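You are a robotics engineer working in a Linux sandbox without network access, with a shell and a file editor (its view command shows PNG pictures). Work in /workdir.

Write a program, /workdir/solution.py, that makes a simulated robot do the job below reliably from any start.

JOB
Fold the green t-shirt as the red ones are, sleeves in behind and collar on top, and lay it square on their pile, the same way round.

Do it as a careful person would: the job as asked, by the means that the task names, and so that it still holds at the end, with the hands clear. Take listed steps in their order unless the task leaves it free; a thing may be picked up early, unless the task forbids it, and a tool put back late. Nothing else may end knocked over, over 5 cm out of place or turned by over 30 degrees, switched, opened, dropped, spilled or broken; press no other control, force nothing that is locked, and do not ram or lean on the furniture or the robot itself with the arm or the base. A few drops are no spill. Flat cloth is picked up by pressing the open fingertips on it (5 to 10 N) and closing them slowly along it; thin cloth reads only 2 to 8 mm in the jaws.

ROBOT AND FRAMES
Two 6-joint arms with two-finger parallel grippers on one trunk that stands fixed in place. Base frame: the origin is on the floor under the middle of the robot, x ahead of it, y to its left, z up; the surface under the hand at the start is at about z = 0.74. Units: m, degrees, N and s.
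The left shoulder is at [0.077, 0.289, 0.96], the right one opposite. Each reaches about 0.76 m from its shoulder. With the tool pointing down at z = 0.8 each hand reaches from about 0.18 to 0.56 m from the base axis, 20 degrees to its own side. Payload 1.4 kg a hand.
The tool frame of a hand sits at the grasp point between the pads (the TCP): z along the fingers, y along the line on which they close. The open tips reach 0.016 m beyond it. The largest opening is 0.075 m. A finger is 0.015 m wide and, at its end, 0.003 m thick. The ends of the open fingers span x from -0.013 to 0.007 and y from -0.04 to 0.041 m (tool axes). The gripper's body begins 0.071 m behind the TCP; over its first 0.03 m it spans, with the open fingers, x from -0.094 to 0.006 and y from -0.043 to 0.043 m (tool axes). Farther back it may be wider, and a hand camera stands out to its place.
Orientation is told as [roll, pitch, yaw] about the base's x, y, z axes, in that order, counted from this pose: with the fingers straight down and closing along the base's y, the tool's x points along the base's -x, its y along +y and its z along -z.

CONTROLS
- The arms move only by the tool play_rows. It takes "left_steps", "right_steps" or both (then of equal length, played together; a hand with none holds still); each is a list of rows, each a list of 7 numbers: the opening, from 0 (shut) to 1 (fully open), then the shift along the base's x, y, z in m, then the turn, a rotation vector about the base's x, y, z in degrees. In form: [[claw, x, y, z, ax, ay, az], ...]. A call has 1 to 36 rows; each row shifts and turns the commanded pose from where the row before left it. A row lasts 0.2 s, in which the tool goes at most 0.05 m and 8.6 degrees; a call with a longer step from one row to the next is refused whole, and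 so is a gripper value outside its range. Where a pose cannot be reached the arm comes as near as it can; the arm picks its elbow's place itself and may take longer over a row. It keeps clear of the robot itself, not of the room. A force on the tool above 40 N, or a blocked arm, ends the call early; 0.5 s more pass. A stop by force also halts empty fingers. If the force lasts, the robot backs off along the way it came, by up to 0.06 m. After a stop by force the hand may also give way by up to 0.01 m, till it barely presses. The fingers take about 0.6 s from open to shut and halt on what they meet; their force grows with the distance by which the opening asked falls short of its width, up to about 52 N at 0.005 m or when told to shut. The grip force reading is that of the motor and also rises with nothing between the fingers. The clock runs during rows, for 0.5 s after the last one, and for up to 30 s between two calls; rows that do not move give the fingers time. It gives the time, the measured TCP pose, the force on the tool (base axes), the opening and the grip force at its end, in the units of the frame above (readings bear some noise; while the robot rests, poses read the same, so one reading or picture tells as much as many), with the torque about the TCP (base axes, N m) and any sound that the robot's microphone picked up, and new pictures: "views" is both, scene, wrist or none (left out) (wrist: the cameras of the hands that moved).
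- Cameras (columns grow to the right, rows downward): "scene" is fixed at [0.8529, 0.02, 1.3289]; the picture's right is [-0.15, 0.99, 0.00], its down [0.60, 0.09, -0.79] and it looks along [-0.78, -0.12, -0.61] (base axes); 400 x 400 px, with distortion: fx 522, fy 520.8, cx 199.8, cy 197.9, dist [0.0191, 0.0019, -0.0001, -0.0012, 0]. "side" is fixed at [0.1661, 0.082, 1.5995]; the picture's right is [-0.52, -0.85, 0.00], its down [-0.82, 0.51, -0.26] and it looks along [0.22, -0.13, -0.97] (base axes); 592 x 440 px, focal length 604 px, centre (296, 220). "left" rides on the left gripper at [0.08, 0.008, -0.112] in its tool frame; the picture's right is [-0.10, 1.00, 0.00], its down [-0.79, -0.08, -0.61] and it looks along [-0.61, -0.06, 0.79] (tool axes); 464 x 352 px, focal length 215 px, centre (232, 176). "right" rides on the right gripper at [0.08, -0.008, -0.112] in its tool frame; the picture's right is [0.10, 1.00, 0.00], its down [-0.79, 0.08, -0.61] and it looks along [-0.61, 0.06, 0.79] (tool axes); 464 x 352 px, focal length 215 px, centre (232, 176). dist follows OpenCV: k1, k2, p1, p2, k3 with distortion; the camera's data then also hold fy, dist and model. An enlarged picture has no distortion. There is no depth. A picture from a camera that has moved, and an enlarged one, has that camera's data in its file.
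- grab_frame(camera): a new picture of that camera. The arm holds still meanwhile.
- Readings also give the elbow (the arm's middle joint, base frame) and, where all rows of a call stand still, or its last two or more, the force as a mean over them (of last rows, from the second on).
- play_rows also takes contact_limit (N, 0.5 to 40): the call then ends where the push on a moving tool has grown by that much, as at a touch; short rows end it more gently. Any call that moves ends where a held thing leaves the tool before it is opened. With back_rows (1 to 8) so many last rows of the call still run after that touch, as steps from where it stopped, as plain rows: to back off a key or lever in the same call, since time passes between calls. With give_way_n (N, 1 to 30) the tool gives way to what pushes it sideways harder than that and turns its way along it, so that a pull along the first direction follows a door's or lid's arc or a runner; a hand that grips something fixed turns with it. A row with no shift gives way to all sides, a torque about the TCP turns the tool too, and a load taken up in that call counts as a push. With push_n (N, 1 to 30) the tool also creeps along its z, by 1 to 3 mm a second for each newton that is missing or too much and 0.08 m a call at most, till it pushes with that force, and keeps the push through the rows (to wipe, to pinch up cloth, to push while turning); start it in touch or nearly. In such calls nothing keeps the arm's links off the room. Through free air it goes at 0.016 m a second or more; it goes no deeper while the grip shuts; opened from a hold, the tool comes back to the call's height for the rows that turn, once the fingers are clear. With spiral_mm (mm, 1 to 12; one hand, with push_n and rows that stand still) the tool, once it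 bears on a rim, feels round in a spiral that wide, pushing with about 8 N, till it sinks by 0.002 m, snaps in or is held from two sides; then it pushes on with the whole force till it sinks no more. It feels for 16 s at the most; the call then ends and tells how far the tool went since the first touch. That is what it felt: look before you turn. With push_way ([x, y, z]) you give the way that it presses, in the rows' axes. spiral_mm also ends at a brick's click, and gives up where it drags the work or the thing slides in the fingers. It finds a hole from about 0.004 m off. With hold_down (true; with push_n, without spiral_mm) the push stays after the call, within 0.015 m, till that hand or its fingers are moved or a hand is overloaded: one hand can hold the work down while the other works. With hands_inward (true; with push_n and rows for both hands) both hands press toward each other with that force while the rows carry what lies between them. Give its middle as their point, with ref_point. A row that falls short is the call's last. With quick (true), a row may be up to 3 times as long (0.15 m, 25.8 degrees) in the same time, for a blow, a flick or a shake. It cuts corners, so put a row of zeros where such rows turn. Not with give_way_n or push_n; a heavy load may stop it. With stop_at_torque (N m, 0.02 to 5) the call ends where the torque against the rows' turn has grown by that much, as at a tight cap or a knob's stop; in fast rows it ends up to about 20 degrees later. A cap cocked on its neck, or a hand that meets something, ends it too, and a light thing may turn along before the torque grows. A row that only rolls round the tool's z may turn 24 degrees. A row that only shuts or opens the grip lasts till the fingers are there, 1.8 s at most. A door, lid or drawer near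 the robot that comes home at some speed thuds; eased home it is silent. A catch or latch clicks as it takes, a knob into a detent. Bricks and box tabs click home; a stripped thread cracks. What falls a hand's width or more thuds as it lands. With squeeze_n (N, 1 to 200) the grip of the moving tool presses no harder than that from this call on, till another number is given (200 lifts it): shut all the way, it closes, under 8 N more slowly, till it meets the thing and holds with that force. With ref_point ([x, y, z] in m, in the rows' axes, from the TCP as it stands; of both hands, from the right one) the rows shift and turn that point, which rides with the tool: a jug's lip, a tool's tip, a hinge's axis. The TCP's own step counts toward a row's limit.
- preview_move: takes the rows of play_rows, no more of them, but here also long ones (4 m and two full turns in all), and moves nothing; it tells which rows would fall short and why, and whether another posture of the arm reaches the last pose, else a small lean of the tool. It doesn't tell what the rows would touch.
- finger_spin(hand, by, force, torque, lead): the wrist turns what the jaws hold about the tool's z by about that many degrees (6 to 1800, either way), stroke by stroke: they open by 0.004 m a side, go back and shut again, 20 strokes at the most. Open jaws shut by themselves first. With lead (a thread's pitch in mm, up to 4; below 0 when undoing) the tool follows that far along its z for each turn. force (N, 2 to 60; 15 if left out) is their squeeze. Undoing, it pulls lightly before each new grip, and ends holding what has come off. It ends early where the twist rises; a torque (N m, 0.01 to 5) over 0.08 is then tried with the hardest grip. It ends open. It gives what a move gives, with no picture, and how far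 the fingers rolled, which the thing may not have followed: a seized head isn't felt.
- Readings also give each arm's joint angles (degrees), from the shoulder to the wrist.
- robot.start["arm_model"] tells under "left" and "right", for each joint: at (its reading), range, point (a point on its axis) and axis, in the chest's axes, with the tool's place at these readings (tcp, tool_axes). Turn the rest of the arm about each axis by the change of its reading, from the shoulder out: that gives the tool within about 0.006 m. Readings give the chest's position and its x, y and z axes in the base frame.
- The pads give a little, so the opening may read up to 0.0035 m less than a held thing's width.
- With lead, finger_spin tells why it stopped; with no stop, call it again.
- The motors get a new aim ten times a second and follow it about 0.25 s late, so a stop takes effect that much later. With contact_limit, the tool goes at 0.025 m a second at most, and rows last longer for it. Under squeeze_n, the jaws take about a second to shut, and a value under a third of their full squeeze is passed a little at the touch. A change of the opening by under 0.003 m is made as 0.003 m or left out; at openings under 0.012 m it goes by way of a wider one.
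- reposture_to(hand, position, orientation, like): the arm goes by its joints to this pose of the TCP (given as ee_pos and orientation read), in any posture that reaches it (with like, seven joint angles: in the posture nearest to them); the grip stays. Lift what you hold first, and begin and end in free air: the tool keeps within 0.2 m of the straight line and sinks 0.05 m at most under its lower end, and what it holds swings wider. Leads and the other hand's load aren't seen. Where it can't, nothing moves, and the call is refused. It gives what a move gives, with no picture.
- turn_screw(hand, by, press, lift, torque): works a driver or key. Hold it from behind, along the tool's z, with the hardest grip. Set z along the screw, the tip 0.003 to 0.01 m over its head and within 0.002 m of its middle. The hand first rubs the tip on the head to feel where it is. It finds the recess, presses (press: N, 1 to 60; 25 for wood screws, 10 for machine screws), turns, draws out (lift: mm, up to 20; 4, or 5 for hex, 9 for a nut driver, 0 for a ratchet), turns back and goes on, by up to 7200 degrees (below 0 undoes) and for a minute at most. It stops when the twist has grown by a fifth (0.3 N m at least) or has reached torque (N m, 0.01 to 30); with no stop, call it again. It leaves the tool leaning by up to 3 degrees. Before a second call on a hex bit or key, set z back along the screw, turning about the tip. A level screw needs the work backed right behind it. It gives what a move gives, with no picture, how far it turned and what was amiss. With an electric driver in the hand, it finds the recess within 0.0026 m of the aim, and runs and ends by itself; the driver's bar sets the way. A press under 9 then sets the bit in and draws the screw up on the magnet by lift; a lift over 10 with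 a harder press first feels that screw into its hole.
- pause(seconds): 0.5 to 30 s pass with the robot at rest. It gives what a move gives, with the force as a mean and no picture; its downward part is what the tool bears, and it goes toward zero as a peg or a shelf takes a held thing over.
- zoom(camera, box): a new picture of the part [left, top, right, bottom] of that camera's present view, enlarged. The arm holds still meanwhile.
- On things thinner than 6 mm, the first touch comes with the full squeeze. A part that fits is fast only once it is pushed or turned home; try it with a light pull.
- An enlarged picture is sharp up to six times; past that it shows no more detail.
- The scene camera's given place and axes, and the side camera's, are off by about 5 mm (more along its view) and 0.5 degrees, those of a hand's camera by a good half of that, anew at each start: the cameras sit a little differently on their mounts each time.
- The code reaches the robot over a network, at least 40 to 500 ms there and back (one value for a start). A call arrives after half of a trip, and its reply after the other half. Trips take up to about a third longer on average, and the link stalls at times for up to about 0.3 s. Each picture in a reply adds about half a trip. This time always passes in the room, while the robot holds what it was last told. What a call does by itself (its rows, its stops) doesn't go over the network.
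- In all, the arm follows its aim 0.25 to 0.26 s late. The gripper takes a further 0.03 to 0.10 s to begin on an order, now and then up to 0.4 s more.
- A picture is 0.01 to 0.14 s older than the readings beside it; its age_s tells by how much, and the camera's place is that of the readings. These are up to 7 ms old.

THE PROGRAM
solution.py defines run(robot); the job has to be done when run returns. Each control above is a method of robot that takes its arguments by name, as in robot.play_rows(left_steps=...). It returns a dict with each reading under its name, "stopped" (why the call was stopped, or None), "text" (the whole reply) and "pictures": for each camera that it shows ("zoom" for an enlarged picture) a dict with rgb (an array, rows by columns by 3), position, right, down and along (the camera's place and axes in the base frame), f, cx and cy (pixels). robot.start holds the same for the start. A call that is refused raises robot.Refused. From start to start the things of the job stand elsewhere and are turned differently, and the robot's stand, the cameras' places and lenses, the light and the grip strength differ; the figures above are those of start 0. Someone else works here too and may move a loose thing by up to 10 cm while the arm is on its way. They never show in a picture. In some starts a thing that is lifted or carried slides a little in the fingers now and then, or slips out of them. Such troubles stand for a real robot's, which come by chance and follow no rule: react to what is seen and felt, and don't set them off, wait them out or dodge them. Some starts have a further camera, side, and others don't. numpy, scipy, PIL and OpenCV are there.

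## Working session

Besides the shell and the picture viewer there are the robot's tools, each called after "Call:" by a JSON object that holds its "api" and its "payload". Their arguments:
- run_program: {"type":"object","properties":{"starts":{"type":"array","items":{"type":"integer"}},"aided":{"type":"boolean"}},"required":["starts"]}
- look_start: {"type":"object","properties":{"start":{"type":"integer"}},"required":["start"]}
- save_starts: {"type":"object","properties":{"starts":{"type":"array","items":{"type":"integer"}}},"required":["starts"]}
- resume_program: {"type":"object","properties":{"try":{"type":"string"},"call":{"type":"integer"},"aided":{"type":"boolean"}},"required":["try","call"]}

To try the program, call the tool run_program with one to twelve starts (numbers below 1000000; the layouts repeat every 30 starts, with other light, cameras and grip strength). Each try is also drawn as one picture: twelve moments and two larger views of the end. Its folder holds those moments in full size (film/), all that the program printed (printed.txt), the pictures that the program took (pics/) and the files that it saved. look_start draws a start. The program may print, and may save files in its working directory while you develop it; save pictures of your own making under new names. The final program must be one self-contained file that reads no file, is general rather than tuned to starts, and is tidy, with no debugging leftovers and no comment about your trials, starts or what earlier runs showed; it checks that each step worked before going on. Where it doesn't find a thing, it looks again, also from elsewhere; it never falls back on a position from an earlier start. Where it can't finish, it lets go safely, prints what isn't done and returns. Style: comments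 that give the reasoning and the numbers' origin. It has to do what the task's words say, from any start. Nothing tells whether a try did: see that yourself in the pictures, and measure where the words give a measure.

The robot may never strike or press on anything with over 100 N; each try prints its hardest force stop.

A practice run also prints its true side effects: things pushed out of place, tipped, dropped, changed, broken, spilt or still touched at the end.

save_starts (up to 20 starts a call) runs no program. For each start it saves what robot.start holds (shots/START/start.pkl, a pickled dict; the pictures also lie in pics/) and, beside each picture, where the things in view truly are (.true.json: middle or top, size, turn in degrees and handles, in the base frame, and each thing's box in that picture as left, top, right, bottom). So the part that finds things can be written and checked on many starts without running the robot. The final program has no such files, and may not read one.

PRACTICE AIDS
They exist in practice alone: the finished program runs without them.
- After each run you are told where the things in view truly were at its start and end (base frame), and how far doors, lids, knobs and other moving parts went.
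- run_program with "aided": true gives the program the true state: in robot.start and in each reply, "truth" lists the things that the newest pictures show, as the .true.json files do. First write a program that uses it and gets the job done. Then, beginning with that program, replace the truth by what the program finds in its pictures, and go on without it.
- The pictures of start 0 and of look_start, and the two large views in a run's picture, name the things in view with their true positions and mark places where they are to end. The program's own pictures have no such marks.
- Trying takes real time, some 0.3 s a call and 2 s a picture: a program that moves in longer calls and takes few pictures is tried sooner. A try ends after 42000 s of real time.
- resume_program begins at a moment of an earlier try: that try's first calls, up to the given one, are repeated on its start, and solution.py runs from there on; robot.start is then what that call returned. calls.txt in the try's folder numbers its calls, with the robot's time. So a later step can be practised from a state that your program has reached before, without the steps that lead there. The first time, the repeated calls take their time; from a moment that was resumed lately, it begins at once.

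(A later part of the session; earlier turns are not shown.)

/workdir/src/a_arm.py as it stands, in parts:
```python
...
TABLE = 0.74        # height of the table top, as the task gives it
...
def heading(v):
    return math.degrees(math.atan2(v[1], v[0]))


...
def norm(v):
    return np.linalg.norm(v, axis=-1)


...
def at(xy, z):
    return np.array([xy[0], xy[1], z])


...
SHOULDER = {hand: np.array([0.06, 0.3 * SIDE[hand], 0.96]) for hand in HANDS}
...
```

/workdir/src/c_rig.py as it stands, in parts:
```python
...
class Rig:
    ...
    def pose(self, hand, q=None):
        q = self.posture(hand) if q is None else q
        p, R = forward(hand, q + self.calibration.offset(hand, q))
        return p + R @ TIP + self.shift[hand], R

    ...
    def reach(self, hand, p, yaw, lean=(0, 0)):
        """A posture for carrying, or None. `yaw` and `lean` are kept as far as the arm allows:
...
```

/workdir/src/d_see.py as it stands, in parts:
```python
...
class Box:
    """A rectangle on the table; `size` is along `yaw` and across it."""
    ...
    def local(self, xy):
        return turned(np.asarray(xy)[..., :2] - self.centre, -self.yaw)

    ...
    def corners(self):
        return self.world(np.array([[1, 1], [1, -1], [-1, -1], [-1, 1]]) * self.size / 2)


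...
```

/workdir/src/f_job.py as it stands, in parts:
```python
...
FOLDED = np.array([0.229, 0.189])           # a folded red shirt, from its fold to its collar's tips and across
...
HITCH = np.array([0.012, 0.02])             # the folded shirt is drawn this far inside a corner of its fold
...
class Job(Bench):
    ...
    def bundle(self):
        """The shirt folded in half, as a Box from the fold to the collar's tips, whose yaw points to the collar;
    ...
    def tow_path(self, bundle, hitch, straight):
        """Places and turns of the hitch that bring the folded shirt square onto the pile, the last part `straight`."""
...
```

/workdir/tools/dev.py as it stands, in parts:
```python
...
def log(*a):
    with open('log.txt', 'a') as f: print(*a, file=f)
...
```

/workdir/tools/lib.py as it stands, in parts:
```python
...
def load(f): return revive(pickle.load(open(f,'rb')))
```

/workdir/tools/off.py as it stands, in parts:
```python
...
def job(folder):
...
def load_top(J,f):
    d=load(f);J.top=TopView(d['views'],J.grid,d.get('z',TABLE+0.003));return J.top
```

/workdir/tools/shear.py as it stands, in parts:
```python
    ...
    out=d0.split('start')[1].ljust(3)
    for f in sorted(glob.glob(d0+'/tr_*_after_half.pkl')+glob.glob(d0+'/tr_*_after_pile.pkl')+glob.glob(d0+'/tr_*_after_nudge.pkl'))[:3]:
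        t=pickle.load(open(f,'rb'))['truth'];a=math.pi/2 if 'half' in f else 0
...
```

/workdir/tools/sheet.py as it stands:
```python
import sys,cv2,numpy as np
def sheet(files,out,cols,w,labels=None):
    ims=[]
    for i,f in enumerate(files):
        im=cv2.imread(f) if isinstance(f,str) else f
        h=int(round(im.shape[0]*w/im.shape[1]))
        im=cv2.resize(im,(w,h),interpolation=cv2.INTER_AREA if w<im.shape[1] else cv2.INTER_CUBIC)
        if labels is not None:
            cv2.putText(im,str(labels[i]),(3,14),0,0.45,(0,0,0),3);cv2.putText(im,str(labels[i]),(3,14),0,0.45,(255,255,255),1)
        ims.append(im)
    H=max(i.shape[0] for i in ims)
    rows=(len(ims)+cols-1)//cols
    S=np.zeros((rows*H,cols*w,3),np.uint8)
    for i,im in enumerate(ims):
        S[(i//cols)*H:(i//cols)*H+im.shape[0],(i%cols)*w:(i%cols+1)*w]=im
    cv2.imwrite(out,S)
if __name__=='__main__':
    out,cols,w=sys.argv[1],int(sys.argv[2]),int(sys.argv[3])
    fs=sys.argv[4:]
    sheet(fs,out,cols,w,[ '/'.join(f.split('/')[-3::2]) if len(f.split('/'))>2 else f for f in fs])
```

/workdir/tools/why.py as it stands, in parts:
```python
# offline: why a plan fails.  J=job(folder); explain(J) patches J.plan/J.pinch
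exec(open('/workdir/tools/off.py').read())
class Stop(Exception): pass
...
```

View /workdir/v/b.png

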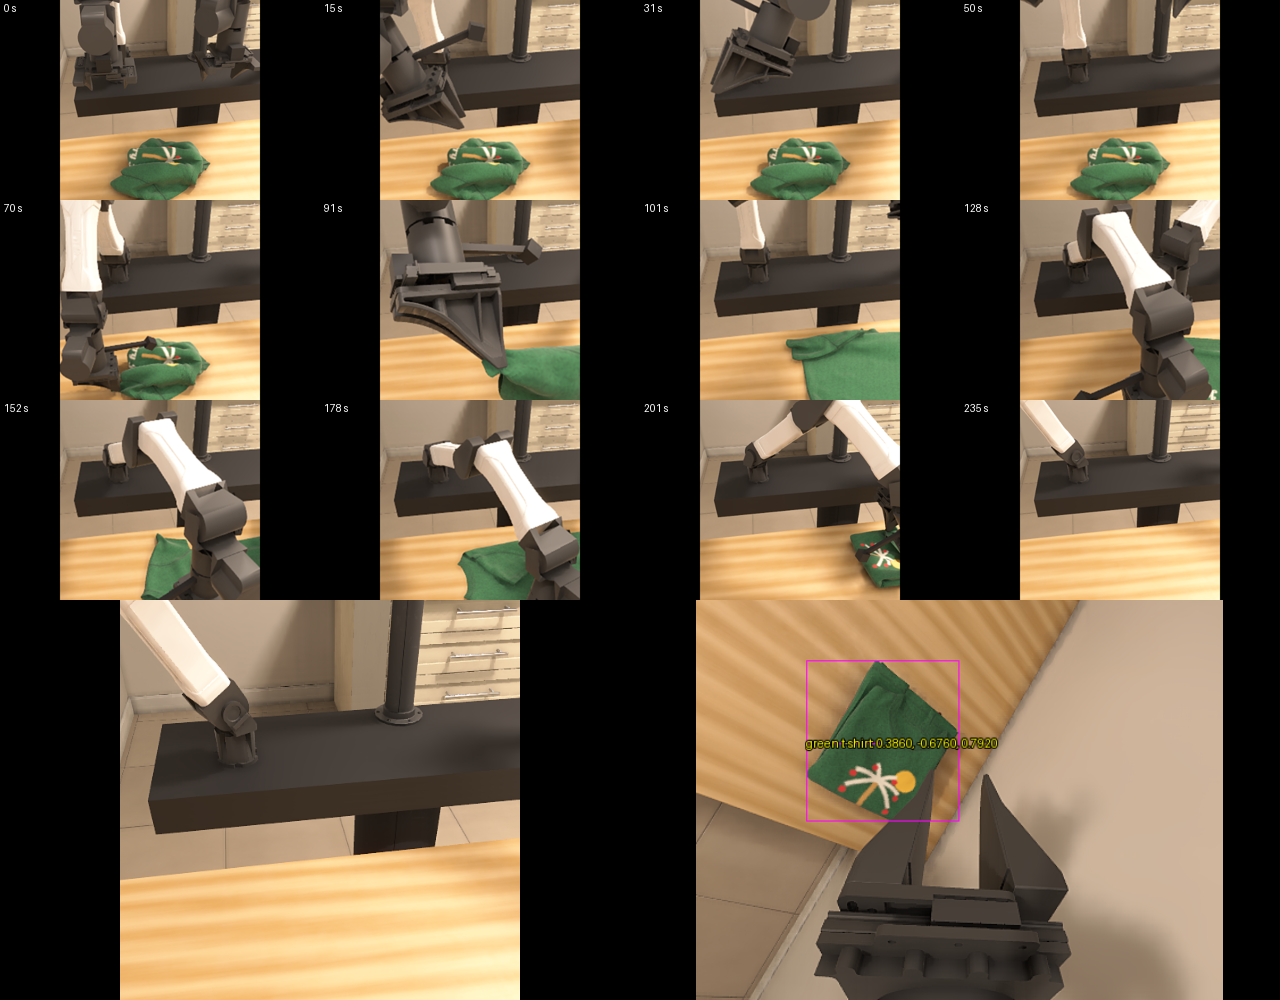

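```bash
cd /workdir; cat src/c_rig.py; cat tools/off.py
```

```text
# ---------------------------------------------------------------- moving

# The platform that bears the arms: its front, top and half width, and how far each ball
# of `body` must keep from it. These are the bounds at which preview_move objects.
PLATFORM = np.array([0.175, 0.93, 0.45])
PLATFORM_MARGINS = np.array([0.025, 0, 0, 0.072, 0, 0, 0, 0, 0.016, 0.072, 0.05, 0.05, 0.05, 0])
WRIST_TURN = 105    # the last joint's range, less what its offset may take
CLEAR = 0.02        # the gap between the arms below which the robot may refuse to go on
PARKED = np.array([-5, -5, 95, 80, 90, 0], float)      # high, drawn in, before its own shoulder


def stance(yaw, lean):
    """Tool axes for fingers closing across `yaw`, their tips swung toward `lean` by its length in degrees."""
    return Rotation.from_rotvec([lean[1], -lean[0], 0], degrees=True).as_matrix() @ rz(yaw) @ DOWN


class Rig:
    """The robot with its calibration. Postures (q) are joint readings;
    poses are the true place of the fingertips and the tool's true axes."""

    def __init__(self, robot):
        self.robot, self.reply = robot, robot.start
        self.calibration = Calibration()
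        self.shift = {hand: np.zeros(3) for hand in HANDS}
        self.aim = {hand: self.posture(hand) for hand in HANDS}     # what the motors were last told
        self.doubt = 0                                              # how far off that may be
        self.grip = {hand: float(self.width(hand) > 0.02) for hand in HANDS}
        self.walls = []     # pairs of a point on the wall and its normal into the room
        self.block = None   # the pile's Box and the height of its top

    def posture(self, hand):
        return np.delete(self.reply[hand + "_joint angles"], 2)

    def width(self, hand):
        return self.reply[hand + "_gripper_width"]

    def holds(self, hand):
        """Shut fingers read 0 with nothing between them, and 1 mm or more with a single hem."""
        return self.grip[hand] == 0 and self.width(hand) > 0.0006

    def pose(self, hand, q=None):
        q = self.posture(hand) if q is None else q
        p, R = forward(hand, q + self.calibration.offset(hand, q))
        return p + R @ TIP + self.shift[hand], R

    def tip(self, hand, q=None):
        return self.pose(hand, q)[0]

    def allowed(self, hand, q):
        """Inside the joints' ranges, short of the straight elbow (where small steps
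        swing the joints), off the robot's own platform, the table and the pile, and 3 cm off the walls."""
        if (q < LOW + 2.5).any() or (q > HIGH - 2.5).any() or q[2] < 33:
            return False
        centres, radii = body(hand, q)
        beyond = (np.c_[centres[:, 0], centres[:, 2], np.abs(centres[:, 1])] - PLATFORM)[:len(PLATFORM_MARGINS)]
        beyond[8, 1] += 0.06    # the camera is let closer to the platform's top
        if (norm(beyond.clip(0)) + beyond.max(1).clip(None, 0) < PLATFORM_MARGINS).any():
            return False
        if (centres[3:, 2] - radii[3:]).min() < min(TABLE, centres[0, 2]):
            return False
        if self.block and ((self.block[0].depth(centres) > -radii) & (centres[:, 2] - radii < self.block[1]))[3:].any():
            return False
        return self.off_walls(centres, radii) > 0.03

    def off_walls(self, centres, radii):
        return min((((centres[:, :2] - point) @ normal - radii).min() for point, normal in self.walls), default=1)

    def solve(self, hand, p, R, bend=0):
        """The posture for a true pose, with the elbow at `bend` or more; or None."""
        q = inverse(hand, p - R @ TIP - self.shift[hand], R)
        if q is None:
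            return None
        q = q - self.calibration.offset(hand, q)
        return q if q[2] >= bend and self.allowed(hand, q) else None

    def least_tilt(self, hand, p, axes, least, most, bend=0):
        """The least tilt for which `axes(tilt)` can be had at p, with its posture."""
        step = 8
        for tilt in np.r_[np.arange(least, most, step), most]:
            q = self.solve(hand, p, axes(tilt), bend)
            if q is not None:
                while tilt > least and step > 1:
                    step /= 2
                    less = self.solve(hand, p, axes(tilt - step), bend)
                    tilt, q = (tilt, q) if less is None else (tilt - step, less)
                return tilt, q
        return None, None

    def reach(self, hand, p, yaw, lean=(0, 0)):
        """A posture for carrying, or None. `yaw` and `lean` are kept as far as the arm allows:
        far off the tips have to swing outward, and close to the robot inward. High up, where the
        hands move fast, the elbow stays bent if it can: a straight one makes friction read as force."""
        bends = (46, 0) if p[2] > TABLE + 0.2 else (0,)
        q = self.solve(hand, p, stance(yaw, lean), bends[0])
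        if q is not None:
            return q
        out = heading(p - SHOULDER[hand])
        twist = np.clip(yaw - out, -WRIST_TURN, WRIST_TURN)
        for less, share, bend, most in itertools.product((0, 25), (1, 0.6, 0) if any(lean) else (0,), bends, (110, -30)):
            yaw, swing = out + twist - less * np.sign(twist), way(out) * np.sign(most)
            q = self.least_tilt(hand, p, lambda tilt: stance(yaw, np.multiply(lean, share) + tilt * swing), 0, abs(most), bend)[1]
            if q is not None:
                return q
        return None

    def calibrate(self, views):
        count = self.calibration.fit(views)
        self.shift = {hand: self.calibration.shift(hand) for hand in HANDS}
        return count

    def view(self, camera):
        """A hand may go on moving for a second after its motors read at rest, and a picture
        is older than the place given with it. So it counts once the next shows the same."""
        picture = self.robot.grab_frame(camera=camera)["pictures"][camera]
        for _ in range(10 * (camera in HANDS)):
            before, picture = picture, self.robot.grab_frame(camera=camera)["pictures"][camera]
            if stir(before["rgb"], picture["rgb"]) < 0.5:
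                break
            trace("moving", camera, stir(before["rgb"], picture["rgb"]))
        view = self.calibration.place(View(camera, picture, self.posture(camera) if camera in HANDS else None))
        for hand in set(HANDS) - {camera}:
            view.hide(*body(hand, self.posture(hand)))
        return view

    def rows(self, hand, postures, grips):
        poses = [forward(hand, q) for q in (self.aim[hand], *postures)]
        return [[float(grip), *(p1 - p0).tolist(), *Rotation.from_matrix(R1 @ R0.T).as_rotvec(degrees=True).tolist()]
                for (p0, R0), (p1, R1), grip in zip(poses, poses[1:], grips)]

    def play(self, postures, grips=None):
        """Plays one row for each posture (hand -> list). Rows are steps, so one that falls short
        leaves the aim that much in doubt; past 12 mm in all, going on could end in a blow.
        A hand that has lost its cloth goes on; one that has met something does not."""
        count, first = len(next(iter(postures.values()))), 0
        grips = {hand: np.broadcast_to((grips or {}).get(hand, self.grip[hand]), count) for hand in postures}
        while first < count:
            last = min(first + 36, count)
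            steps = {hand + "_steps": self.rows(hand, postures[hand][first:last], grips[hand][first:last]) for hand in postures}
            rows = np.vstack(list(steps.values()))
            length = max(norm(rows[:, 1:4]).max() / 0.0495, norm(rows[:, 4:]).max() / 8.5)
            if length > 3:
                raise Trouble("a step is too long")
            self.reply = self.robot.play_rows(quick=bool(length > 1), **steps)
            text, stopped = self.reply["text"], self.reply["stopped"]
            cut = re.search(r"(?:out of reach|stopped).*?row (\d+)", text)
            first = first + max(1, int(cut[1])) if cut else last
            self.doubt += sum(float(short) + 0.002 for short in re.findall(r"short by ([\d.]+) m", text))
            for hand in postures:
                self.aim[hand] = self.posture(hand) if stopped else postures[hand][first - 1]
                self.grip[hand] = float(grips[hand][first - 1])
            if re.search("force|blocked", str(stopped)) or self.doubt > 0.012:
                raise Trouble("an arm was held up on its way")

    def reset(self, postures):
        """Sends the arms to postures outright and not in steps, so that their aim is known again."""
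        for hand, q in postures.items():
            p, R = forward(hand, q)
            self.reply = self.robot.reposture_to(hand=hand, position=p.tolist(), like=np.insert(q, 2, 0).tolist(),
                                                 orientation=Rotation.from_matrix(R @ DOWN).as_euler("xyz", degrees=True).tolist())
            self.aim[hand] = self.posture(hand) if self.reply["stopped"] else q
            trace("reset", hand, self.posture(hand) - q)
        self.doubt = 0

    def shove(self, rises, grip=None):
        """Moves hands (hand -> m) straight up or down, from wherever they are."""
        count = max(3, math.ceil(max(map(abs, rises.values())) / 0.02))
        self.grip.update({} if grip is None else dict.fromkeys(rises, grip))
        self.reply = self.robot.play_rows(**{hand + "_steps": [[self.grip[hand], 0, 0, float(rise) / count, 0, 0, 0]] * count
                                             for hand, rise in rises.items()})

    def lag(self, hand):
        """How far the fingertips are from where they were told to be."""
        return self.tip(hand, self.aim[hand]) - self.tip(hand)

    def spaced(self, routes, speed):
        """Routes (hand -> equally many postures) cut into rows at about `speed` m/s.
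        The joints go straight from posture to posture, so they stay in their ranges."""
        if any(q is None for route in routes.values() for q in route):
            raise Trouble("a place on the way is out of reach")
        routes = {hand: np.array([self.aim[hand], *route]) for hand, route in routes.items()}
        knots = np.arange(len(next(iter(routes.values()))))
        fine = np.linspace(0, knots[-1], 4 * knots[-1] + 1)
        rows = np.full(len(fine) - 1, 1e-4)
        for hand, route in routes.items():
            poses = [forward(hand, q) for q in np.array([np.interp(fine, knots, joint) for joint in route.T]).T]
            tips = np.array([p + R @ TIP for p, R in poses]) + self.shift[hand]
            shift, sinks = norm(np.diff(tips, axis=0)), -np.diff(tips[:, 2])
            # The last centimetres above the table go slowly, since a touch at over 3 cm/s is a knock.
            rows = np.maximum(rows, sinks / (0.2 * (0.03 + 3 * (tips[1:, 2] - TABLE - 0.005).clip(0))))
            turns = Rotation.from_matrix([R for _, R in poses])
            turn = np.degrees((turns[1:] * turns[:-1].inv()).magnitude())
            rows = np.maximum(rows, np.maximum(shift / (0.2 * speed), turn / min(20, max(8, 45 * speed))))
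        clock = np.r_[0, np.cumsum(rows)]
        stops = np.interp(np.linspace(0, clock[-1], math.ceil(clock[-1]) + 1)[1:], clock, fine)
        return {hand: list(np.array([np.interp(stops, knots, joint) for joint in route.T]).T)
                for hand, route in routes.items()}

    def move(self, routes, speed=0.24, grips=None, rest=0):
        self.play({hand: path + path[-1:] * rest for hand, path in self.spaced(routes, speed).items()}, grips)

    def keep_clear(self, routes, start=None):
        """Whether the arms keep clear of each other and of the walls along the routes."""
        def room(both):
            return min(gap(dict(zip(HANDS, both))), *(self.off_walls(*body(*arm)) for arm in zip(HANDS, both)))
        count = len(next(iter(routes.values())))
        start = dict(self.aim, **(start or {}))
        knots = np.stack([[start[hand], *routes.get(hand, [start[hand]] * count)] for hand in HANDS], 1)
        least = min(CLEAR, room(knots[0]) - 1e-6)
        return all(room(both) >= least for a, b in zip(knots, knots[1:])
                   for both in np.linspace(a, b, math.ceil(np.abs(b - a).max() / 12) + 1)[1:])

    def travel(self, goals, grips=None, rest=0):
        """Takes empty hands to postures: straight, one after the other, or by way of parking."""
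        if self.doubt and not any(self.holds(hand) for hand in HANDS):
            self.reset(dict(self.aim))
        goals = dict(self.aim, **goals)
        ways = {}
        for hand, goal in goals.items():
            here, halfway = self.aim[hand], [(self.aim[hand] + goal) / 2]
            ways[hand] = [halfway + [goal], [goal, goal], [here, goal]] + [[PARKED, goal]] * (not self.holds(hand))
        for picks in sorted(itertools.product(*(range(len(ways[hand])) for hand in HANDS)), key=sum):
            routes = {hand: ways[hand][pick] for hand, pick in zip(HANDS, picks)}
            routes = {hand: route for hand, route in routes.items() if np.abs(np.array(route) - self.aim[hand]).max() > 0}
            if not routes:
                return
            if self.keep_clear(routes):
                return self.move(routes, 0.45, grips, rest)
        raise Trouble("the arms are in each other's way")
# offline Job from a run folder (no robot): job(folder), job.load_top(trace)
exec(open('/workdir/tools/tops.py').read().split("if __name__")[0])
class Still:
    def __init__(s):
        s.start={'pictures':{h:{'position':np.zeros(3)} for h in HANDS}}
        for h in HANDS: s.start[h+'_joint angles']=np.insert(PARKED,2,0);s.start[h+'_gripper_width']=0
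def job(folder):
    d=load(glob.glob(folder+'/tr_*_room.pkl')[0])
    J=Job(Still());J.look_round=lambda:0;rig=J.rig;rig.calibration.x=d['x'];rig.shift={h:rig.calibration.shift(h) for h in HANDS}
    J.table,J.pile=d['table'],d['pile']
    for k in range(4):
        normal = way(J.table.yaw + 90 * k);point = J.table.centre - normal * J.table.size[k % 2] / 2
        if min((SHOULDER[hand][:2] - point) @ normal for hand in HANDS) > 0.2: rig.walls.append((point, normal))
    J.grid=Grid((0.45, 0), (0.42, 0.75), 0.003);J.room_views=d['views'];J.lay_out()
    return J
def load_top(J,f):
    d=load(f);J.top=TopView(d['views'],J.grid,d.get('z',TABLE+0.003));return J.top
```

```bash
cd /workdir; for s in 68 83 87 62 74; do echo == $s; grep -n "# tow" -A14 runs/023_start$s/log.txt | grep -v "  T {\|  R " | cut -c1-220 | tail -13; done; python3 tools/sheet.py v/a.png 5 300 $(for s in 68 83 87 62 74; do ls runs/023_start$s/s_*_tow_right.jpg; done) $(for s in 68 83 87 62 74; do ls runs/023_start$s/s_*_tow_side.jpg; done 2>/dev/null)
```

```text
== 68
292:   # tow 0.12 45 1.07 0.67
293-198 [212.6|3450] play_rows l11:[0.242 0.455 1.039] F[-1.0, -1.8, 0.4] w0.03 r11:[ 0.424 -0.025  0.84 ] F[-1.1, -1.1, 0.0] w0.0454
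294-199 [0.0|3451] grab_frame
295-200 [0.0|3452] grab_frame
296-   # hover {'right': (array([-0., -0.]), np.float64(0.08477154657213326))} {'right': array([ 0.001,  0.002, -0.002])}
297-201 [216.9|3541] play_rows r15:[ 0.427 -0.018  0.763] F[-0.6, -0.9, 9.7] w0.0076
299-   # pinched {'right': (array([ 0.426, -0.019,  0.748]), array([ 0.424, -0.024]), 4, 0.0, 0.0076)}
300-202 [224.9|3815] play_rows r36:[ 0.542 -0.645  0.829] F[12.3, -9.9, -2.0] w0.007
302-203 [228.0|3934] play_rows r12:[ 0.305 -0.744  0.817] F[-4.9, 14.3, 0.1] w0.007
304-204 [0.0|3943] grab_frame
306-205 [0.0|3954] grab_frame
== 83
308:   # tow 0.12 55 1.04 0.68
309-211 [234.6|3489] play_rows l9:[0.245 0.453 1.038] F[1.0, 0.2, 1.5] w0.0301 r9:[ 0.413 -0.076  0.84 ] F[2.7, 0.8, 1.3] w0.0451
310-212 [0.0|3490] grab_frame
311-213 [0.0|3491] grab_frame
312-   # hover {'right': (array([ 0.002, -0.   ]), np.float64(0.12396756318435831))} {'right': array([-0.001, -0.001,  0.001])}
313-214 [238.9|3593] play_rows r15:[ 0.413 -0.072  0.765] F[-1.4, 0.5, 9.8] w0.0084
315-   # pinched {'right': (array([ 0.414, -0.066,  0.747]), array([ 0.413, -0.072]), 2, 0.0, 0.0084)}
316-215 [246.9|3846] play_rows r36:[ 0.51  -0.718  0.839] F[12.0, -10.8, -0.2] w0.0077
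319-216 [249.8|3945] play_rows r10:[ 0.312 -0.781  0.814] F[5.6, -13.1, 0.7] w0.0077
321-217 [0.0|3952] grab_frame
== 87
339:   # tow 0.12 73 1.07 0.72
340:   # tow 0.08 62 1.03 0.69
341-224 [264.7|3765] play_rows l11:[0.245 0.455 1.042] F[1.5, -0.2, 1.5] w0.0296 r11:[ 0.41  -0.065  0.85 ] F[-1.0, -0.6, 1.5] w0.0448
342-225 [0.0|3766] grab_frame
343-226 [0.0|3767] grab_frame
344-   # hover {'right': (array([ 0.004, -0.   ]), np.float64(0.0839943137979342))} {'right': array([-0.001, -0.004, -0.007])}
345-227 [269.2|3859] play_rows r15:[ 0.411 -0.064  0.766] F[4.3, 2.6, 9.6] w0.0081
347-   # pinched {'right': (array([ 0.414, -0.07 ,  0.746]), array([ 0.414, -0.075]), -1, 0.0, 0.0081)}
348-228 [277.2|4076] play_rows r36:[ 0.554 -0.745  0.858] F[11.3, -9.3, -0.6] w0.0078
350-229 [280.2|4184] play_rows r11:[ 0.337 -0.814  0.828] F[6.2, -12.7, 0.6] w0.0078
352-230 [0.0|4194] grab_frame
354-231 [0.0|4204] grab_frame
== 62
323:   # tow 0.12 98 1.08 0.77
324:   # tow 0.08 86 1.04 0.75
325:   # tow 0.04 74 1.03 0.74
326:   # tow 0 62 0.99 0.72
327-217 [223.2|3523] play_rows l11:[0.247 0.456 1.039] F[0.7, 1.3, 1.1] w0.0298 r11:[ 0.454 -0.082  0.841] F[-3.1, -2.0, -0.1] w0.0453
328-218 [0.0|3524] grab_frame
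329-219 [0.0|3525] grab_frame
330-   # hover {'right': (array([ 0.004, -0.002]), np.float64(0.091971320149285))} {'right': array([-0.001, -0.004, -0.001])}
331-220 [227.4|3637] play_rows r15:[ 0.455 -0.079  0.762] F[0.4, 0.8, 8.4] w0.0077
333-   # pinched {'right': (array([ 0.457, -0.074,  0.745]), array([ 0.456, -0.081]), 0, 0.0, 0.0077)}
334-221 [235.4|3885] play_rows r36:[ 0.62  -0.704  0.82 ] F[9.6, -5.5, -2.5] w0.0074
338-222 [238.4|3991] play_rows r12:[ 0.405 -0.782  0.81 ] F[-3.2, 8.6, 1.4] w0.0074
== 74
310:   # tow 0.12 64 1.07 0.7
311:   # tow 0.08 52 1.03 0.67
312-210 [221.3|3403] play_rows l11:[0.245 0.455 1.039] F[-3.3, -0.8, -3.2] w0.0301 r11:[ 0.422 -0.019  0.847] F[4.3, 0.8, 1.6] w0.0454
313-211 [0.0|3404] grab_frame
314-212 [0.0|3405] grab_frame
315-   # hover {'right': (array([0.004, 0.002]), np.float64(0.0730941160562617))} {'right': array([-0.003, -0.001, -0.004])}
316-213 [225.5|3508] play_rows r15:[ 0.423 -0.015  0.766] F[0.8, 1.7, 8.9] w0.0074
318-   # pinched {'right': (array([ 0.424, -0.009,  0.747]), array([ 0.42 , -0.014]), 1, 0.0, 0.0074)}
319-214 [233.5|3770] play_rows r36:[ 0.541 -0.683  0.844] F[9.8, -6.9, -0.8] w0.0064
321-215 [236.0|3865] play_rows r9:[ 0.357 -0.733  0.816] F[-1.7, 4.8, -0.9] w0.0064
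323-216 [0.0|3872] grab_frame
324-217 [0.0|3883] grab_frame
325-218 [238.8|3929] play_rows r7:[ 0.343 -0.741  0.916] F[-6.7, 10.3, -3.7] w0.0454
```

View /workdir/v/a.png

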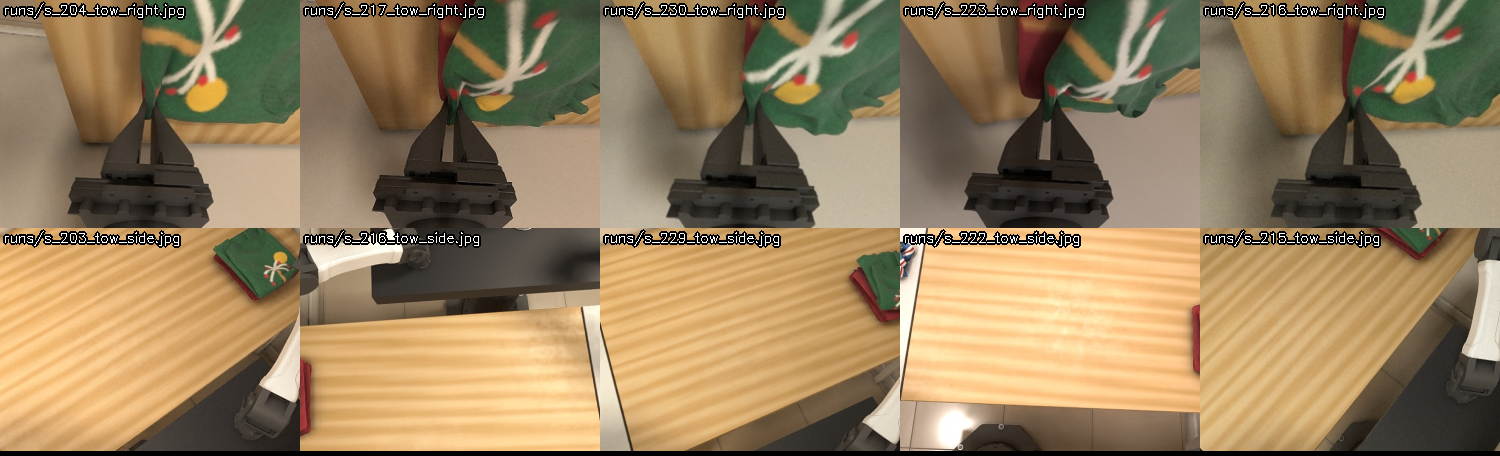

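```bash
cd /workdir; cat > /tmp/t50.py <<'E'
exec(open('/workdir/tools/off.py').read())
import re
trace=lambda *a,**k:None
im=np.full((900,1400,3),255,np.uint8)
cols=[(255,0,0),(0,160,0),(0,0,255),(200,0,200),(0,160,200),(120,120,0),(0,0,0),(128,128,128),(255,128,0)]
out={}
for n,s in enumerate((62,83,87,74,77,68,86,66,75)):
    fo=f'/workdir/runs/023_start{s}';J=job(fo)
    f=sorted(glob.glob(fo+'/tr_*_after_half.pkl'))[0];load_top(J,f);J.history=['half']
    b=J.bundle();L=open(fo+'/log.txt').read()
    J.pile=load(sorted(glob.glob(fo+'/tr_*_pile.pkl'))[0]) and J.pile
    m=re.search(r"# pile \{'centre': array\(\[(.*?)\]\), 'yaw': (.*?),",L);J.pile=Box(np.array(eval(m[1])),float(m[2]),J.pile.size)
    st=float(re.findall(r'# tow (\S+) \d',L)[-1]);err=float(re.search(r'# lies \[.*?\] (\S+)',L)[1])
    hitch=HITCH-b.size/2
    places,turns,eff=J.tow_path(b,hitch,st)
    P=J.pile.local(places);out[s]=P
    px=lambda p:(int(700-(p[1]-0.3)*1500),int(620-p[0]*1500))
    for a,c in zip(P,P[1:]): cv2.line(im,px(a),px(c),cols[n],2)
    cv2.putText(im,f'{s} err {err} st {st} eff {eff:.0f}',(20,30+25*n),0,0.7,cols[n],2)
    print(s,err,b.size,round(b.yaw,1),'last headings',[round(heading(v)) for v in np.diff(P,axis=0)[-14:]])
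for a,c in zip(Box((0,0),0,FOLDED).corners(),np.roll(Box((0,0),0,FOLDED).corners(),1,0)): cv2.line(im,px(a),px(c),(0,0,200),1)
cv2.imwrite('/workdir/v/a.png',im)
E
python3 /tmp/t50.py
```

```text
62 -16.9 [0.219 0.176] 90.4 last headings [-102, -109, -117, -125, -133, -141, -148, -154, -159, -163, -167, -169, -171, -172]
83 -15.0 [0.211 0.166] 92.0 last headings [-116, -126, -137, -147, -157, -166, -173, -179, 176, 174, -149, -149, -149, -149]
87 -14.4 [0.219 0.177] 89.5 last headings [-105, -114, -124, -134, -144, -154, -163, -171, -177, 177, 174, -158, -148, -148]
74 -7.2 [0.209 0.171] 90.7 last headings [-104, -113, -122, -132, -143, -153, -162, -170, -177, 178, 174, -158, -148, -148]
77 -4.6 [0.212 0.17 ] 93.8 last headings [-120, -132, -143, -154, -163, -170, -176, 179, 177, 178, -148, -148, -148, -148]
68 -1.5 [0.21  0.171] 94.0 last headings [-133, -141, -149, -155, -160, -164, -167, -168, -169, -169, -148, -148, -148, -148]
86 -1.5 [0.21  0.175] 92.1 last headings [-141, -148, -155, -159, -162, -164, -165, -165, -165, -164, -147, -147, -147, -147]
66 0.6 [0.202 0.176] 92.4 last headings [-131, -138, -145, -150, -155, -159, -162, -164, -165, -167, -146, -146, -146, -146]
75 -3.7 [0.207 0.17 ] 87.4 last headings [-125, -137, -149, -158, -166, -172, -176, -178, -178, -176, -148, -148, -148, -148]
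```

View /workdir/v/a.png

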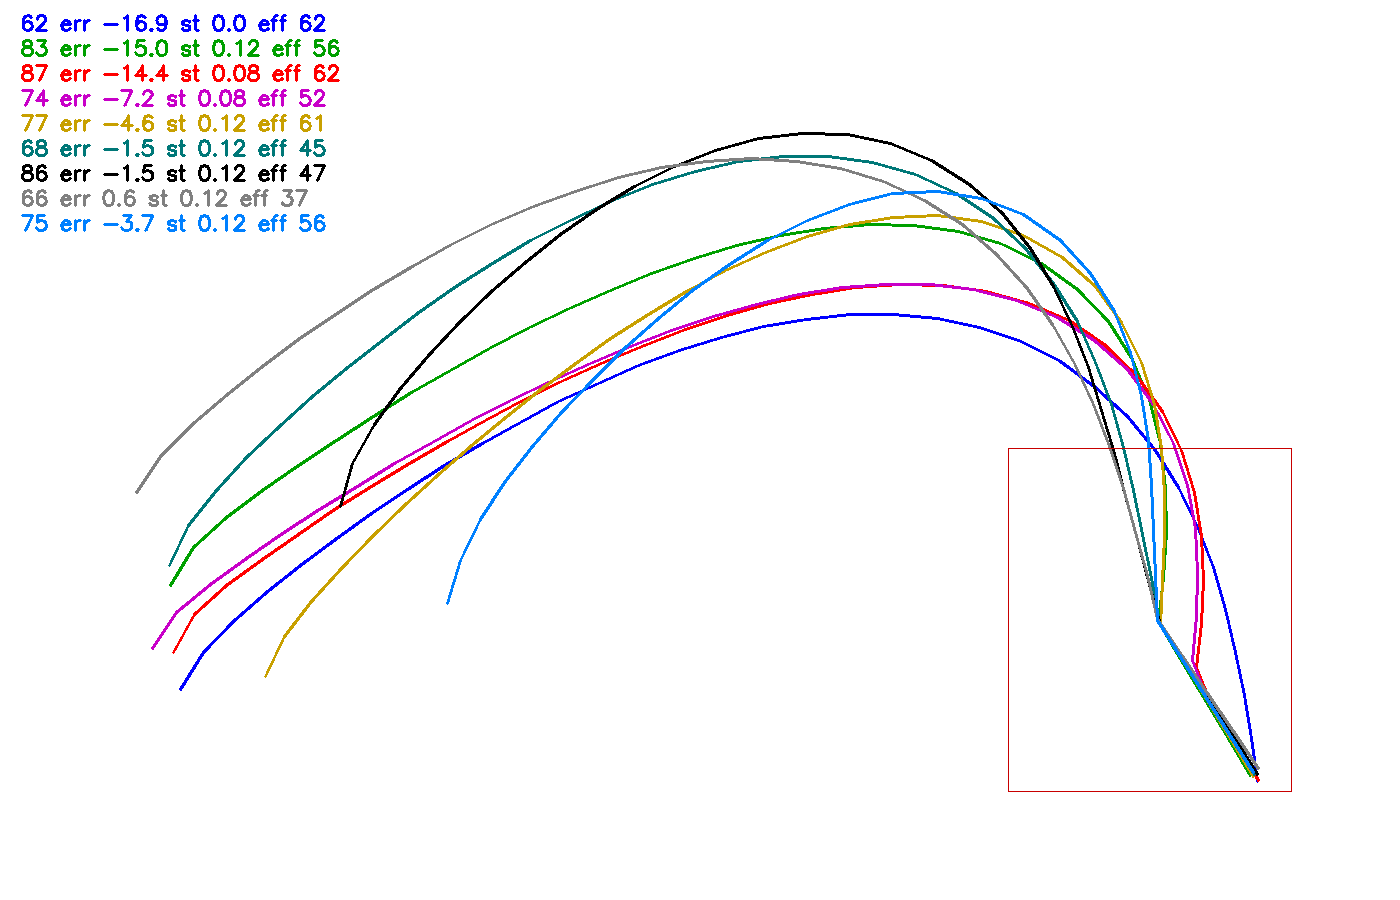

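```bash
cd /workdir; for d in runs/021_start*; do echo "$d $(grep -h '# OPT\|# opt\|# variant' $d/log.txt | head -1 | cut -c1-150)"; grep -h "# tow\|# lies\|# pile" $d/log.txt | cut -c1-120 | awk '/# pile/{if(!p){print;p=1};next} /# tow/{t=$0;next} /# lies/{if(!l){print t;print;l=1}}'; done; diff <(sed -n '/def tow_path/,/def askew/p' old/src_021/f_job.py) <(sed -n '/def tow_path/,/def askew/p' src/f_job.py); cat exp/e14.py | head -30
```

```text
runs/021_start1    # variant 3 {'root': 1, 'flap': {'left': (0.005, 0.015), 'right': (0.015, 0.02)}, 'lean': 25, 'sleeve': ['shoulder', 'cuff'], 'drop': 0.05, 'over':
   # pile {'centre': array([ 0.353, -0.481]), 'yaw': 0.0, 'size': array([0.21 , 0.178])}
   # tow 0.12 50 0.9 0.58
   # lies [ 0.014 -0.025] -11.1 [0.213 0.174] askew 0.047 out 0.007 fill 0.99 chest [-0.06 -0.02] creases 4.8
runs/021_start27    # variant 10 {'root': 1, 'flap': {'left': (0.005, 0.015), 'right': (0.025, 0.03)}, 'lean': 25, 'sleeve': ['shoulder', 'cuff'], 'drop': 0.04, 'over'
   # pile {'centre': array([ 0.45, -0.72]), 'yaw': 1.169159173965454, 'size': array([0.206, 0.181])}
   # tow 0.12 59 1.03 0.7
   # lies [ 0.021 -0.023] -11.7 [0.206 0.16 ] askew 0.046 out 0.013 fill 1.01 chest [-0.06  -0.003] creases 6.7
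runs/021_start32    # variant 11 {'root': 1, 'flap': {'left': (0.005, 0.015), 'right': (0.015, 0.02)}, 'lean': 25, 'sleeve': ['shoulder', 'cuff'], 'drop': 0.06, 'over'
runs/021_start33    # variant 8 {'root': 1, 'flap': {'left': (0.005, 0.015), 'right': (0.005, 0.025)}, 'lean': 0, 'sleeve': ['shoulder', 'cuff'], 'drop': 0.06, 'over':
   # pile {'centre': array([ 0.407, -0.426]), 'yaw': 0.0, 'size': array([0.21, 0.18])}
   # tow 0.12 61 0.97 0.65
   # lies [ 0.008 -0.032] -12.3 [0.226 0.167] askew 0.058 out 0.006 fill 0.95 chest [-0.081 -0.024] creases 10.4
runs/021_start34    # variant 5 {'root': 1, 'flap': {'left': (0.005, 0.015), 'right': (0.015, 0.025)}, 'lean': 0, 'sleeve': ['shoulder', 'cuff'], 'drop': 0.06, 'over':
   # pile {'centre': array([ 0.354, -0.678]), 'yaw': 1.5911672115325928, 'size': array([0.21 , 0.181])}
   # tow 0.12 41 1.07 0.64
   # lies [ 0.012 -0.024] -12.0 [0.218 0.176] askew 0.048 out 0.009 fill 0.99 chest [-0.064 -0.016] creases 0.2
runs/021_start38    # variant 9 {'root': 1, 'flap': {'left': (0.005, 0.015), 'right': (0.015, 0.025)}, 'lean': 0, 'sleeve': ['cuff', 'shoulder'], 'drop': 0.05, 'over':
   # pile {'centre': array([ 0.399, -0.676]), 'yaw': 1.1457818746566772, 'size': array([0.208, 0.186])}
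   # tow 0.12 49 1.06 0.66
   # lies [ 0.009 -0.013] -7.4 [0.209 0.182] askew 0.027 out 0.005 fill 1.01 chest [-0.05  -0.014] creases 0.0
runs/021_start39    # variant 6 {'root': 1, 'flap': {'left': (0.005, 0.015), 'right': (0.025, 0.03)}, 'lean': 25, 'sleeve': ['shoulder', 'cuff'], 'drop': 0.05, 'over':
   # pile {'centre': array([ 0.359, -0.477]), 'yaw': 1.169159173965454, 'size': array([0.212, 0.179])}
   # tow 0.12 47 0.87 0.57
   # lies [ 0.011 -0.014] -5.9 [0.206 0.178] askew 0.025 out 0.003 fill 1.0 chest [-0.041 -0.007] creases 0.7
runs/021_start47    # variant 7 {'root': 1, 'flap': {'left': (0.005, 0.015), 'right': (0.015, 0.02)}, 'lean': 25, 'sleeve': ['shoulder', 'cuff'], 'drop': 0.04, 'over':
   # pile {'centre': array([ 0.452, -0.571]), 'yaw': 0.0, 'size': array([0.208, 0.182])}
   # tow 0.08 52 0.99 0.66
   # lies [ 0.015 -0.029] -10.0 [0.215 0.18 ] askew 0.049 out 0.006 fill 0.97 chest [-0.059 -0.018] creases 0.2
runs/021_start48    # variant 0 {'root': 1, 'flap': {'left': (0.005, 0.015), 'right': (0.005, 0.025)}, 'lean': 0, 'sleeve': ['shoulder', 'cuff'], 'drop': 0.05, 'over':
   # pile {'centre': array([ 0.355, -0.583]), 'yaw': 0.0, 'size': array([0.214, 0.182])}
   # tow 0.12 46 1.04 0.63
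   # lies [ 0.009 -0.005] -2.8 [0.216 0.178] askew 0.014 out 0.005 fill 1.01 chest [-0.057 -0.009] creases 4.1
runs/021_start49    # variant 1 {'root': 1, 'flap': {'left': (0.005, 0.015), 'right': (0.015, 0.025)}, 'lean': 0, 'sleeve': ['shoulder', 'cuff'], 'drop': 0.04, 'over':
   # pile {'centre': array([ 0.354, -0.628]), 'yaw': 0.0, 'size': array([0.212, 0.186])}
   # tow 0.12 43 1.05 0.63
   # lies [ 0.004 -0.021] -8.2 [0.222 0.184] askew 0.038 out 0.006 fill 1.0 chest [-0.056 -0.017] creases 0.0
runs/021_start5    # variant 4 {'root': 1, 'flap': {'left': (0.005, 0.015), 'right': (0.005, 0.025)}, 'lean': 0, 'sleeve': ['cuff', 'shoulder'], 'drop': 0.04, 'over':
   # pile {'centre': array([ 0.36 , -0.582]), 'yaw': 0.0, 'size': array([0.212, 0.18 ])}
   # tow 0.12 45 1.03 0.63
   # lies [ 0.003 -0.005] -5.5 [0.216 0.184] askew 0.016 out 0.004 fill 1.02 chest [-0.058 -0.015] creases 5.1
runs/021_start56    # variant 2 {'root': 1, 'flap': {'left': (0.005, 0.015), 'right': (0.025, 0.03)}, 'lean': 25, 'sleeve': ['shoulder', 'cuff'], 'drop': 0.06, 'over':
   # pile {'centre': array([ 0.357, -0.53 ]), 'yaw': 0.0, 'size': array([0.21, 0.18])}
   # tow 0.12 46 0.97 0.61
   # lies [ 0.018 -0.024] -12.7 [0.217 0.185] askew 0.05 out 0.004 fill 0.99 chest [-0.061 -0.013] creases 0.0
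28c28
<         return Grip(xy, bundle.yaw + 90 - OPT["slant"] * np.sign(hitch[1]), 15 + 15 * min(self.misses, 2), self.ground(xy) + 0.003, 0.6, strict=0.2)
---
>         return Grip(xy, bundle.yaw + 90, 15 + 15 * min(self.misses, 2), self.ground(xy) + 0.003, 0.6, strict=0.2)
33c33
<         hitch = np.array(OPT["hitch"]) - bundle.size / 2
---
>         hitch = HITCH - bundle.size / 2
40c40
<             heights = np.maximum.reduce([np.interp(to_go, *OPT["lift"]) + PILE_TOP,
---
>             heights = np.maximum.reduce([np.interp(to_go, [0, 0.03, 0.12, 0.2, 0.3, 0.4], [0.014, 0.02, 0.06, 0.06, 0.03, -0.017]) + PILE_TOP,
52,55c52,53
<         for part in np.split(np.arange(len(places)), [len(places) - 11, len(places) - 7, len(places) - 4, len(places) - 2]):  # DEV
<             self.carry(spots, {"right": [stations["right"][k] for k in part]}, 0.12)
<             snap(self.rig, "tow", ("side", "right"))
<             trace("carried", self.rig.tip("right"), stations["right"][part[-1]][0], float(self.rig.width("right")))
---
>         self.carry(spots, stations, 0.12)
>         snap(self.rig, "tow", ("side", "right"))
def arc_round(rise): return [((1-math.cos(a))/2,rise/2*math.sin(a)) for a in np.radians([30,60,90,120,150,180])]
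def arc_low(rise): return [(g,rise/2*h) for g,h in [(0.07,0.5),(0.2,0.85),(0.38,1),(0.58,0.8),(0.76,0.4),(0.9,0.1),(1,0)]]
ORDER=[48,49,56,1,5,34,39,47,33,38,27,32]
LIFTS=(([0,.03,.12,.2,.3,.4],[.014,.02,.06,.06,.03,-.017]),([0,.03,.12,.2,.3,.42],[.014,.022,.085,.085,.04,-.017]))
HITCH=((0.012,0.02,0),(0.015,0.015,45),(0.022,0.012,90))
@guarded
def run(robot):
    V=variant(robot);K=ORDER.index(V) if V in ORDER else V%12
    H=(0,1,2,1,0,1,2,0,1,0,2,2)[K]
    rise,drop,over=((0.45,0.05,0.085),(0.45,0.04,0.095),(0.4,0.06,0.105))[K%3]
    OPT.update(root=1,flap={'left':(0.005,0.015),'right':((0.005,0.025),(0.015,0.025),(0.025,0.03),(0.015,0.02))[K%4]},lean=(0,25)[K//2%2],
               sleeve=['cuff','shoulder'] if K in (4,9) else ['shoulder','cuff'],flap_arc=arc_low(0.8),arc=arc_round(rise),drop=drop,over=over,lift=LIFTS[K%2],hitch=HITCH[H][:2],slant=HITCH[H][2])
    J=Job(robot);trace('variant',K,{k:v for k,v in OPT.items() if 'arc' not in k})
    for n in range(30):
        if time.time()-_T0>(5400 if J.last() in ('over','strip','half','pile','nudge') else 3900) and J.last() not in ('pile','nudge'): break
        try:
            if J.advance(False):
                q=J.rig.reach("right", at(J.pile.world([-0.1, 0.22]), 0.86), -70, 20 * way(-70))
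                if q is not None: J.rig.travel({"right":q}, rest=1)
                snap(J.rig, "end", ("side", "right"));trace('END',J.undone);return
        except Miss as t: trace('MISS',t)
        except Trouble as t:
            trace('TROUBLE',t);snap(J.rig,'trouble');J.stand_back()
```

```bash
cd /workdir; cat > /tmp/t51.py <<'E'
exec(open('/workdir/tools/off.py').read())
import re,pickle
trace=lambda *a,**k:None
D=[]
for run,s,H in [('023',s,(0.012,0.02)) for s in (62,83,87,74,77,68,86,66,75)]+[('021',s,(0.012,0.02)) for s in (48,5,47,38)]+[('021',s,(0.015,0.015)) for s in (49,1,34,33)]+[('021',s,(0.022,0.012)) for s in (56,39,27)]:
    fo=f'/workdir/runs/{run}_start{s}';J=job(fo)
    f=sorted(glob.glob(fo+'/tr_*_after_half.pkl'))[0];load_top(J,f);J.history=['half']
    b=J.bundle();L=open(fo+'/log.txt').read()
    m=re.search(r"# pile \{'centre': array\(\[(.*?)\]\), 'yaw': (.*?),",L);J.pile=Box(np.array(eval(m[1])),float(m[2]),J.pile.size)
    st=float(re.findall(r'# tow (\S+) \d',L)[-1]);err=float(re.search(r'# lies \[.*?\] (\S+)',L)[1])
    hitch=np.array(H)-b.size/2
    places,turns,eff=J.tow_path(b,hitch,st)
    tilts=[]
    y0=b.yaw-90
    for p,t in zip(places,turns):
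        q=J.rig.reach('right',at(p,TABLE+0.08),y0+t)
        tilts.append(np.nan if q is None else np.degrees(np.arccos(-J.rig.pose('right',q)[1][2,2])))
    D.append(dict(run=run,s=s,H=H,P=J.pile.local(places),err=err,yaw=b.yaw-J.pile.yaw,hitch=hitch,tilts=np.array(tilts),pile=J.pile.centre,dist=norm(places-SHOULDER['right'][:2])))
pickle.dump(D,open('/tmp/tows.pkl','wb'))
E
python3 /tmp/t51.py; cat > /tmp/t52.py <<'E'
import pickle,numpy as np,math
np.set_printoptions(precision=1,suppress=True,linewidth=200)
D=pickle.load(open('/tmp/tows.pkl','rb'))
def sim(d,L):
    h=d['hitch'];a0=math.atan2(h[1],h[0]-0.012);a=a0+math.radians(d['yaw'])
    for p,q in zip(d['P'],d['P'][1:]):
        v=q-p;t=math.atan2(v[1],v[0]);off=(a-t+math.pi)%(2*math.pi)-math.pi
        a+=2*math.atan(math.tan(off/2)*math.exp(-np.hypot(*v)/L))-off
    return math.degrees(a-a0)
E=np.array([d['err'] for d in D])
for L in (0.04,0.06,0.08,0.1,0.12,0.14,0.17,0.2):
    S=np.array([sim(d,L) for d in D]);r=E-S
    print(L,'bias %.1f sd %.1f'%(r[:13].mean(),r[:13].std()),S[:13],r)
for d in D: print(d['run'],d['s'],d['err'],d['pile'].round(2).tolist(),'tilt',d['tilts'][::-1][[0,3,6,9,12,15,18,21]])
E
python3 /tmp/t52.py
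```

```text
0.04 bias -3.3 sd 4.5 [-21.8  -1.7  -5.1  -5.1  -1.7  -1.1  -0.9  -1.   -1.4  -0.9  -0.9  -4.7  -1. ] [  4.9 -13.3  -9.3  -2.1  -2.9  -0.4  -0.6   1.6  -2.3  -1.9  -4.6  -5.3  -6.4  -7.2  -9.8 -11.1 -10.8 -11.3  -4.7 -10.3]
0.06 bias -1.5 sd 3.8 [-19.8  -4.1  -8.4  -8.3  -4.2  -2.6  -2.3  -2.4  -3.7  -2.4  -2.4  -7.9  -2.6] [  2.9 -10.9  -6.    1.1  -0.4   1.1   0.8   3.   -0.   -0.4  -3.1  -2.1  -4.8  -5.7  -7.9  -9.7  -8.4  -9.3  -3.   -8.3]
0.08 bias -0.5 sd 3.5 [-17.2  -5.6  -9.7  -9.4  -5.8  -3.8  -3.4  -3.4  -5.3  -3.5  -3.5  -9.2  -3.7] [ 0.3 -9.4 -4.7  2.2  1.2  2.3  1.9  4.   1.6  0.7 -2.  -0.8 -3.7 -4.6 -6.5 -8.7 -6.6 -8.  -1.8 -7.1]
0.1 bias -0.6 sd 3.6 [-14.   -5.9  -9.2  -8.8  -6.2  -4.1  -3.9  -3.7  -5.8  -3.9  -3.9  -8.9  -4.1] [-2.9 -9.1 -5.2  1.6  1.6  2.6  2.4  4.3  2.1  1.1 -1.6 -1.1 -3.3 -4.2 -6.1 -8.3 -5.9 -7.7 -1.4 -6.9]
0.12 bias -1.5 sd 4.0 [-10.5  -5.1  -7.6  -7.2  -5.5  -3.8  -3.6  -3.3  -5.2  -3.6  -3.7  -7.4  -3.8] [-6.4 -9.9 -6.8 -0.   0.9  2.3  2.1  3.9  1.5  0.8 -1.8 -2.6 -3.6 -4.5 -6.6 -8.6 -6.4 -8.3 -1.9 -7.5]
0.14 bias -3.2 sd 4.5 [-6.8 -3.5 -5.3 -4.8 -3.9 -2.7 -2.7 -2.4 -3.7 -2.7 -2.8 -5.1 -2.8] [-10.1 -11.5  -9.1  -2.4  -0.7   1.2   1.2   3.   -0.   -0.1  -2.7  -4.9  -4.6  -5.4  -7.9  -9.5  -7.8  -9.6  -3.1  -8.8]
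0.17 bias -6.5 sd 5.2 [-1.1 -0.2 -0.9 -0.4 -0.4 -0.2 -0.3 -0.1 -0.2 -0.3 -0.5 -0.6 -0.3] [-15.8 -14.8 -13.5  -6.8  -4.2  -1.3  -1.2   0.7  -3.5  -2.5  -5.   -9.4  -7.1  -7.7 -10.9 -11.6 -11.3 -12.4  -5.9 -11.6]
0.2 bias -10.4 sd 5.9 [4.5 3.7 3.8 4.4 3.9 3.  2.9 2.8 4.1 2.8 2.6 4.3 2.8] [-21.4 -18.7 -18.2 -11.6  -8.5  -4.5  -4.4  -2.2  -7.8  -5.6  -8.1 -14.3 -10.2 -10.6 -14.6 -14.4 -15.7 -16.   -9.4 -15.1]
023 62 -16.9 [0.5, -0.73] tilt [28. 38. 49. 57. 59. 53. 44. 34.]
023 83 -15.0 [0.41, -0.72] tilt [18. 17. 27. 40. 47. 45. 37. 28.]
023 87 -14.4 [0.45, -0.72] tilt [21. 21. 34. 44. 46. 40. 31. 21.]
023 74 -7.2 [0.45, -0.68] tilt [14. 16. 31. 42. 46. 42. 34. 26.]
023 77 -4.6 [0.45, -0.58] tilt [ 5.9  0.1  7.9 25.9 38.  42.  38.  29.9]
023 68 -1.5 [0.4, -0.68] tilt [ 8.  7. 15. 27. 38. 44. 43. 37.]
023 86 -1.5 [0.35, -0.53] tilt [ 8.  0.  0.  0. 14. 26. 31. 29.]
023 66 0.6 [0.36, -0.68] tilt [ 6.  3.  9. 19. 28. 34. 33. 29.]
023 75 -3.7 [0.4, -0.43] tilt [ 7.  0.  0.  3. 21. 30. 30. 25.]
021 48 -2.8 [0.36, -0.58] tilt [ 8.  0.  0.  6. 19. 29. 32. 28.]
021 5 -5.5 [0.36, -0.58] tilt [ 6.  0.  0.  5. 19. 28. 32. 29.]
021 47 -10.0 [0.45, -0.57] tilt [10.  0. 13. 27. 35. 35. 30. 22.]
021 38 -7.4 [0.4, -0.68] tilt [ 8.  7. 15. 26. 37. 43. 42. 36.]
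021 49 -8.2 [0.35, -0.63] tilt [ 9.  0.  0. 10. 21. 29. 31. 28.]
021 1 -11.1 [0.35, -0.48] tilt [10.  0.  0.  0.  8. 17. 18. 15.]
021 34 -12.0 [0.35, -0.68] tilt [10.  0.  5. 14. 24. 29. 30. 25.]
021 33 -12.3 [0.41, -0.43] tilt [ 4.  0.  0.  5. 23. 35. 36. 30.]
021 56 -12.7 [0.36, -0.53] tilt [12.  0.  0.  0. 11. 16. 16. 12.]
021 39 -5.9 [0.36, -0.48] tilt [10.  0.  0.  0.  5. 14. 16. 13.]
021 27 -11.7 [0.45, -0.72] tilt [23.9 19.9 26.9 35.9 41.9 39.9 32.9 23.9]
```

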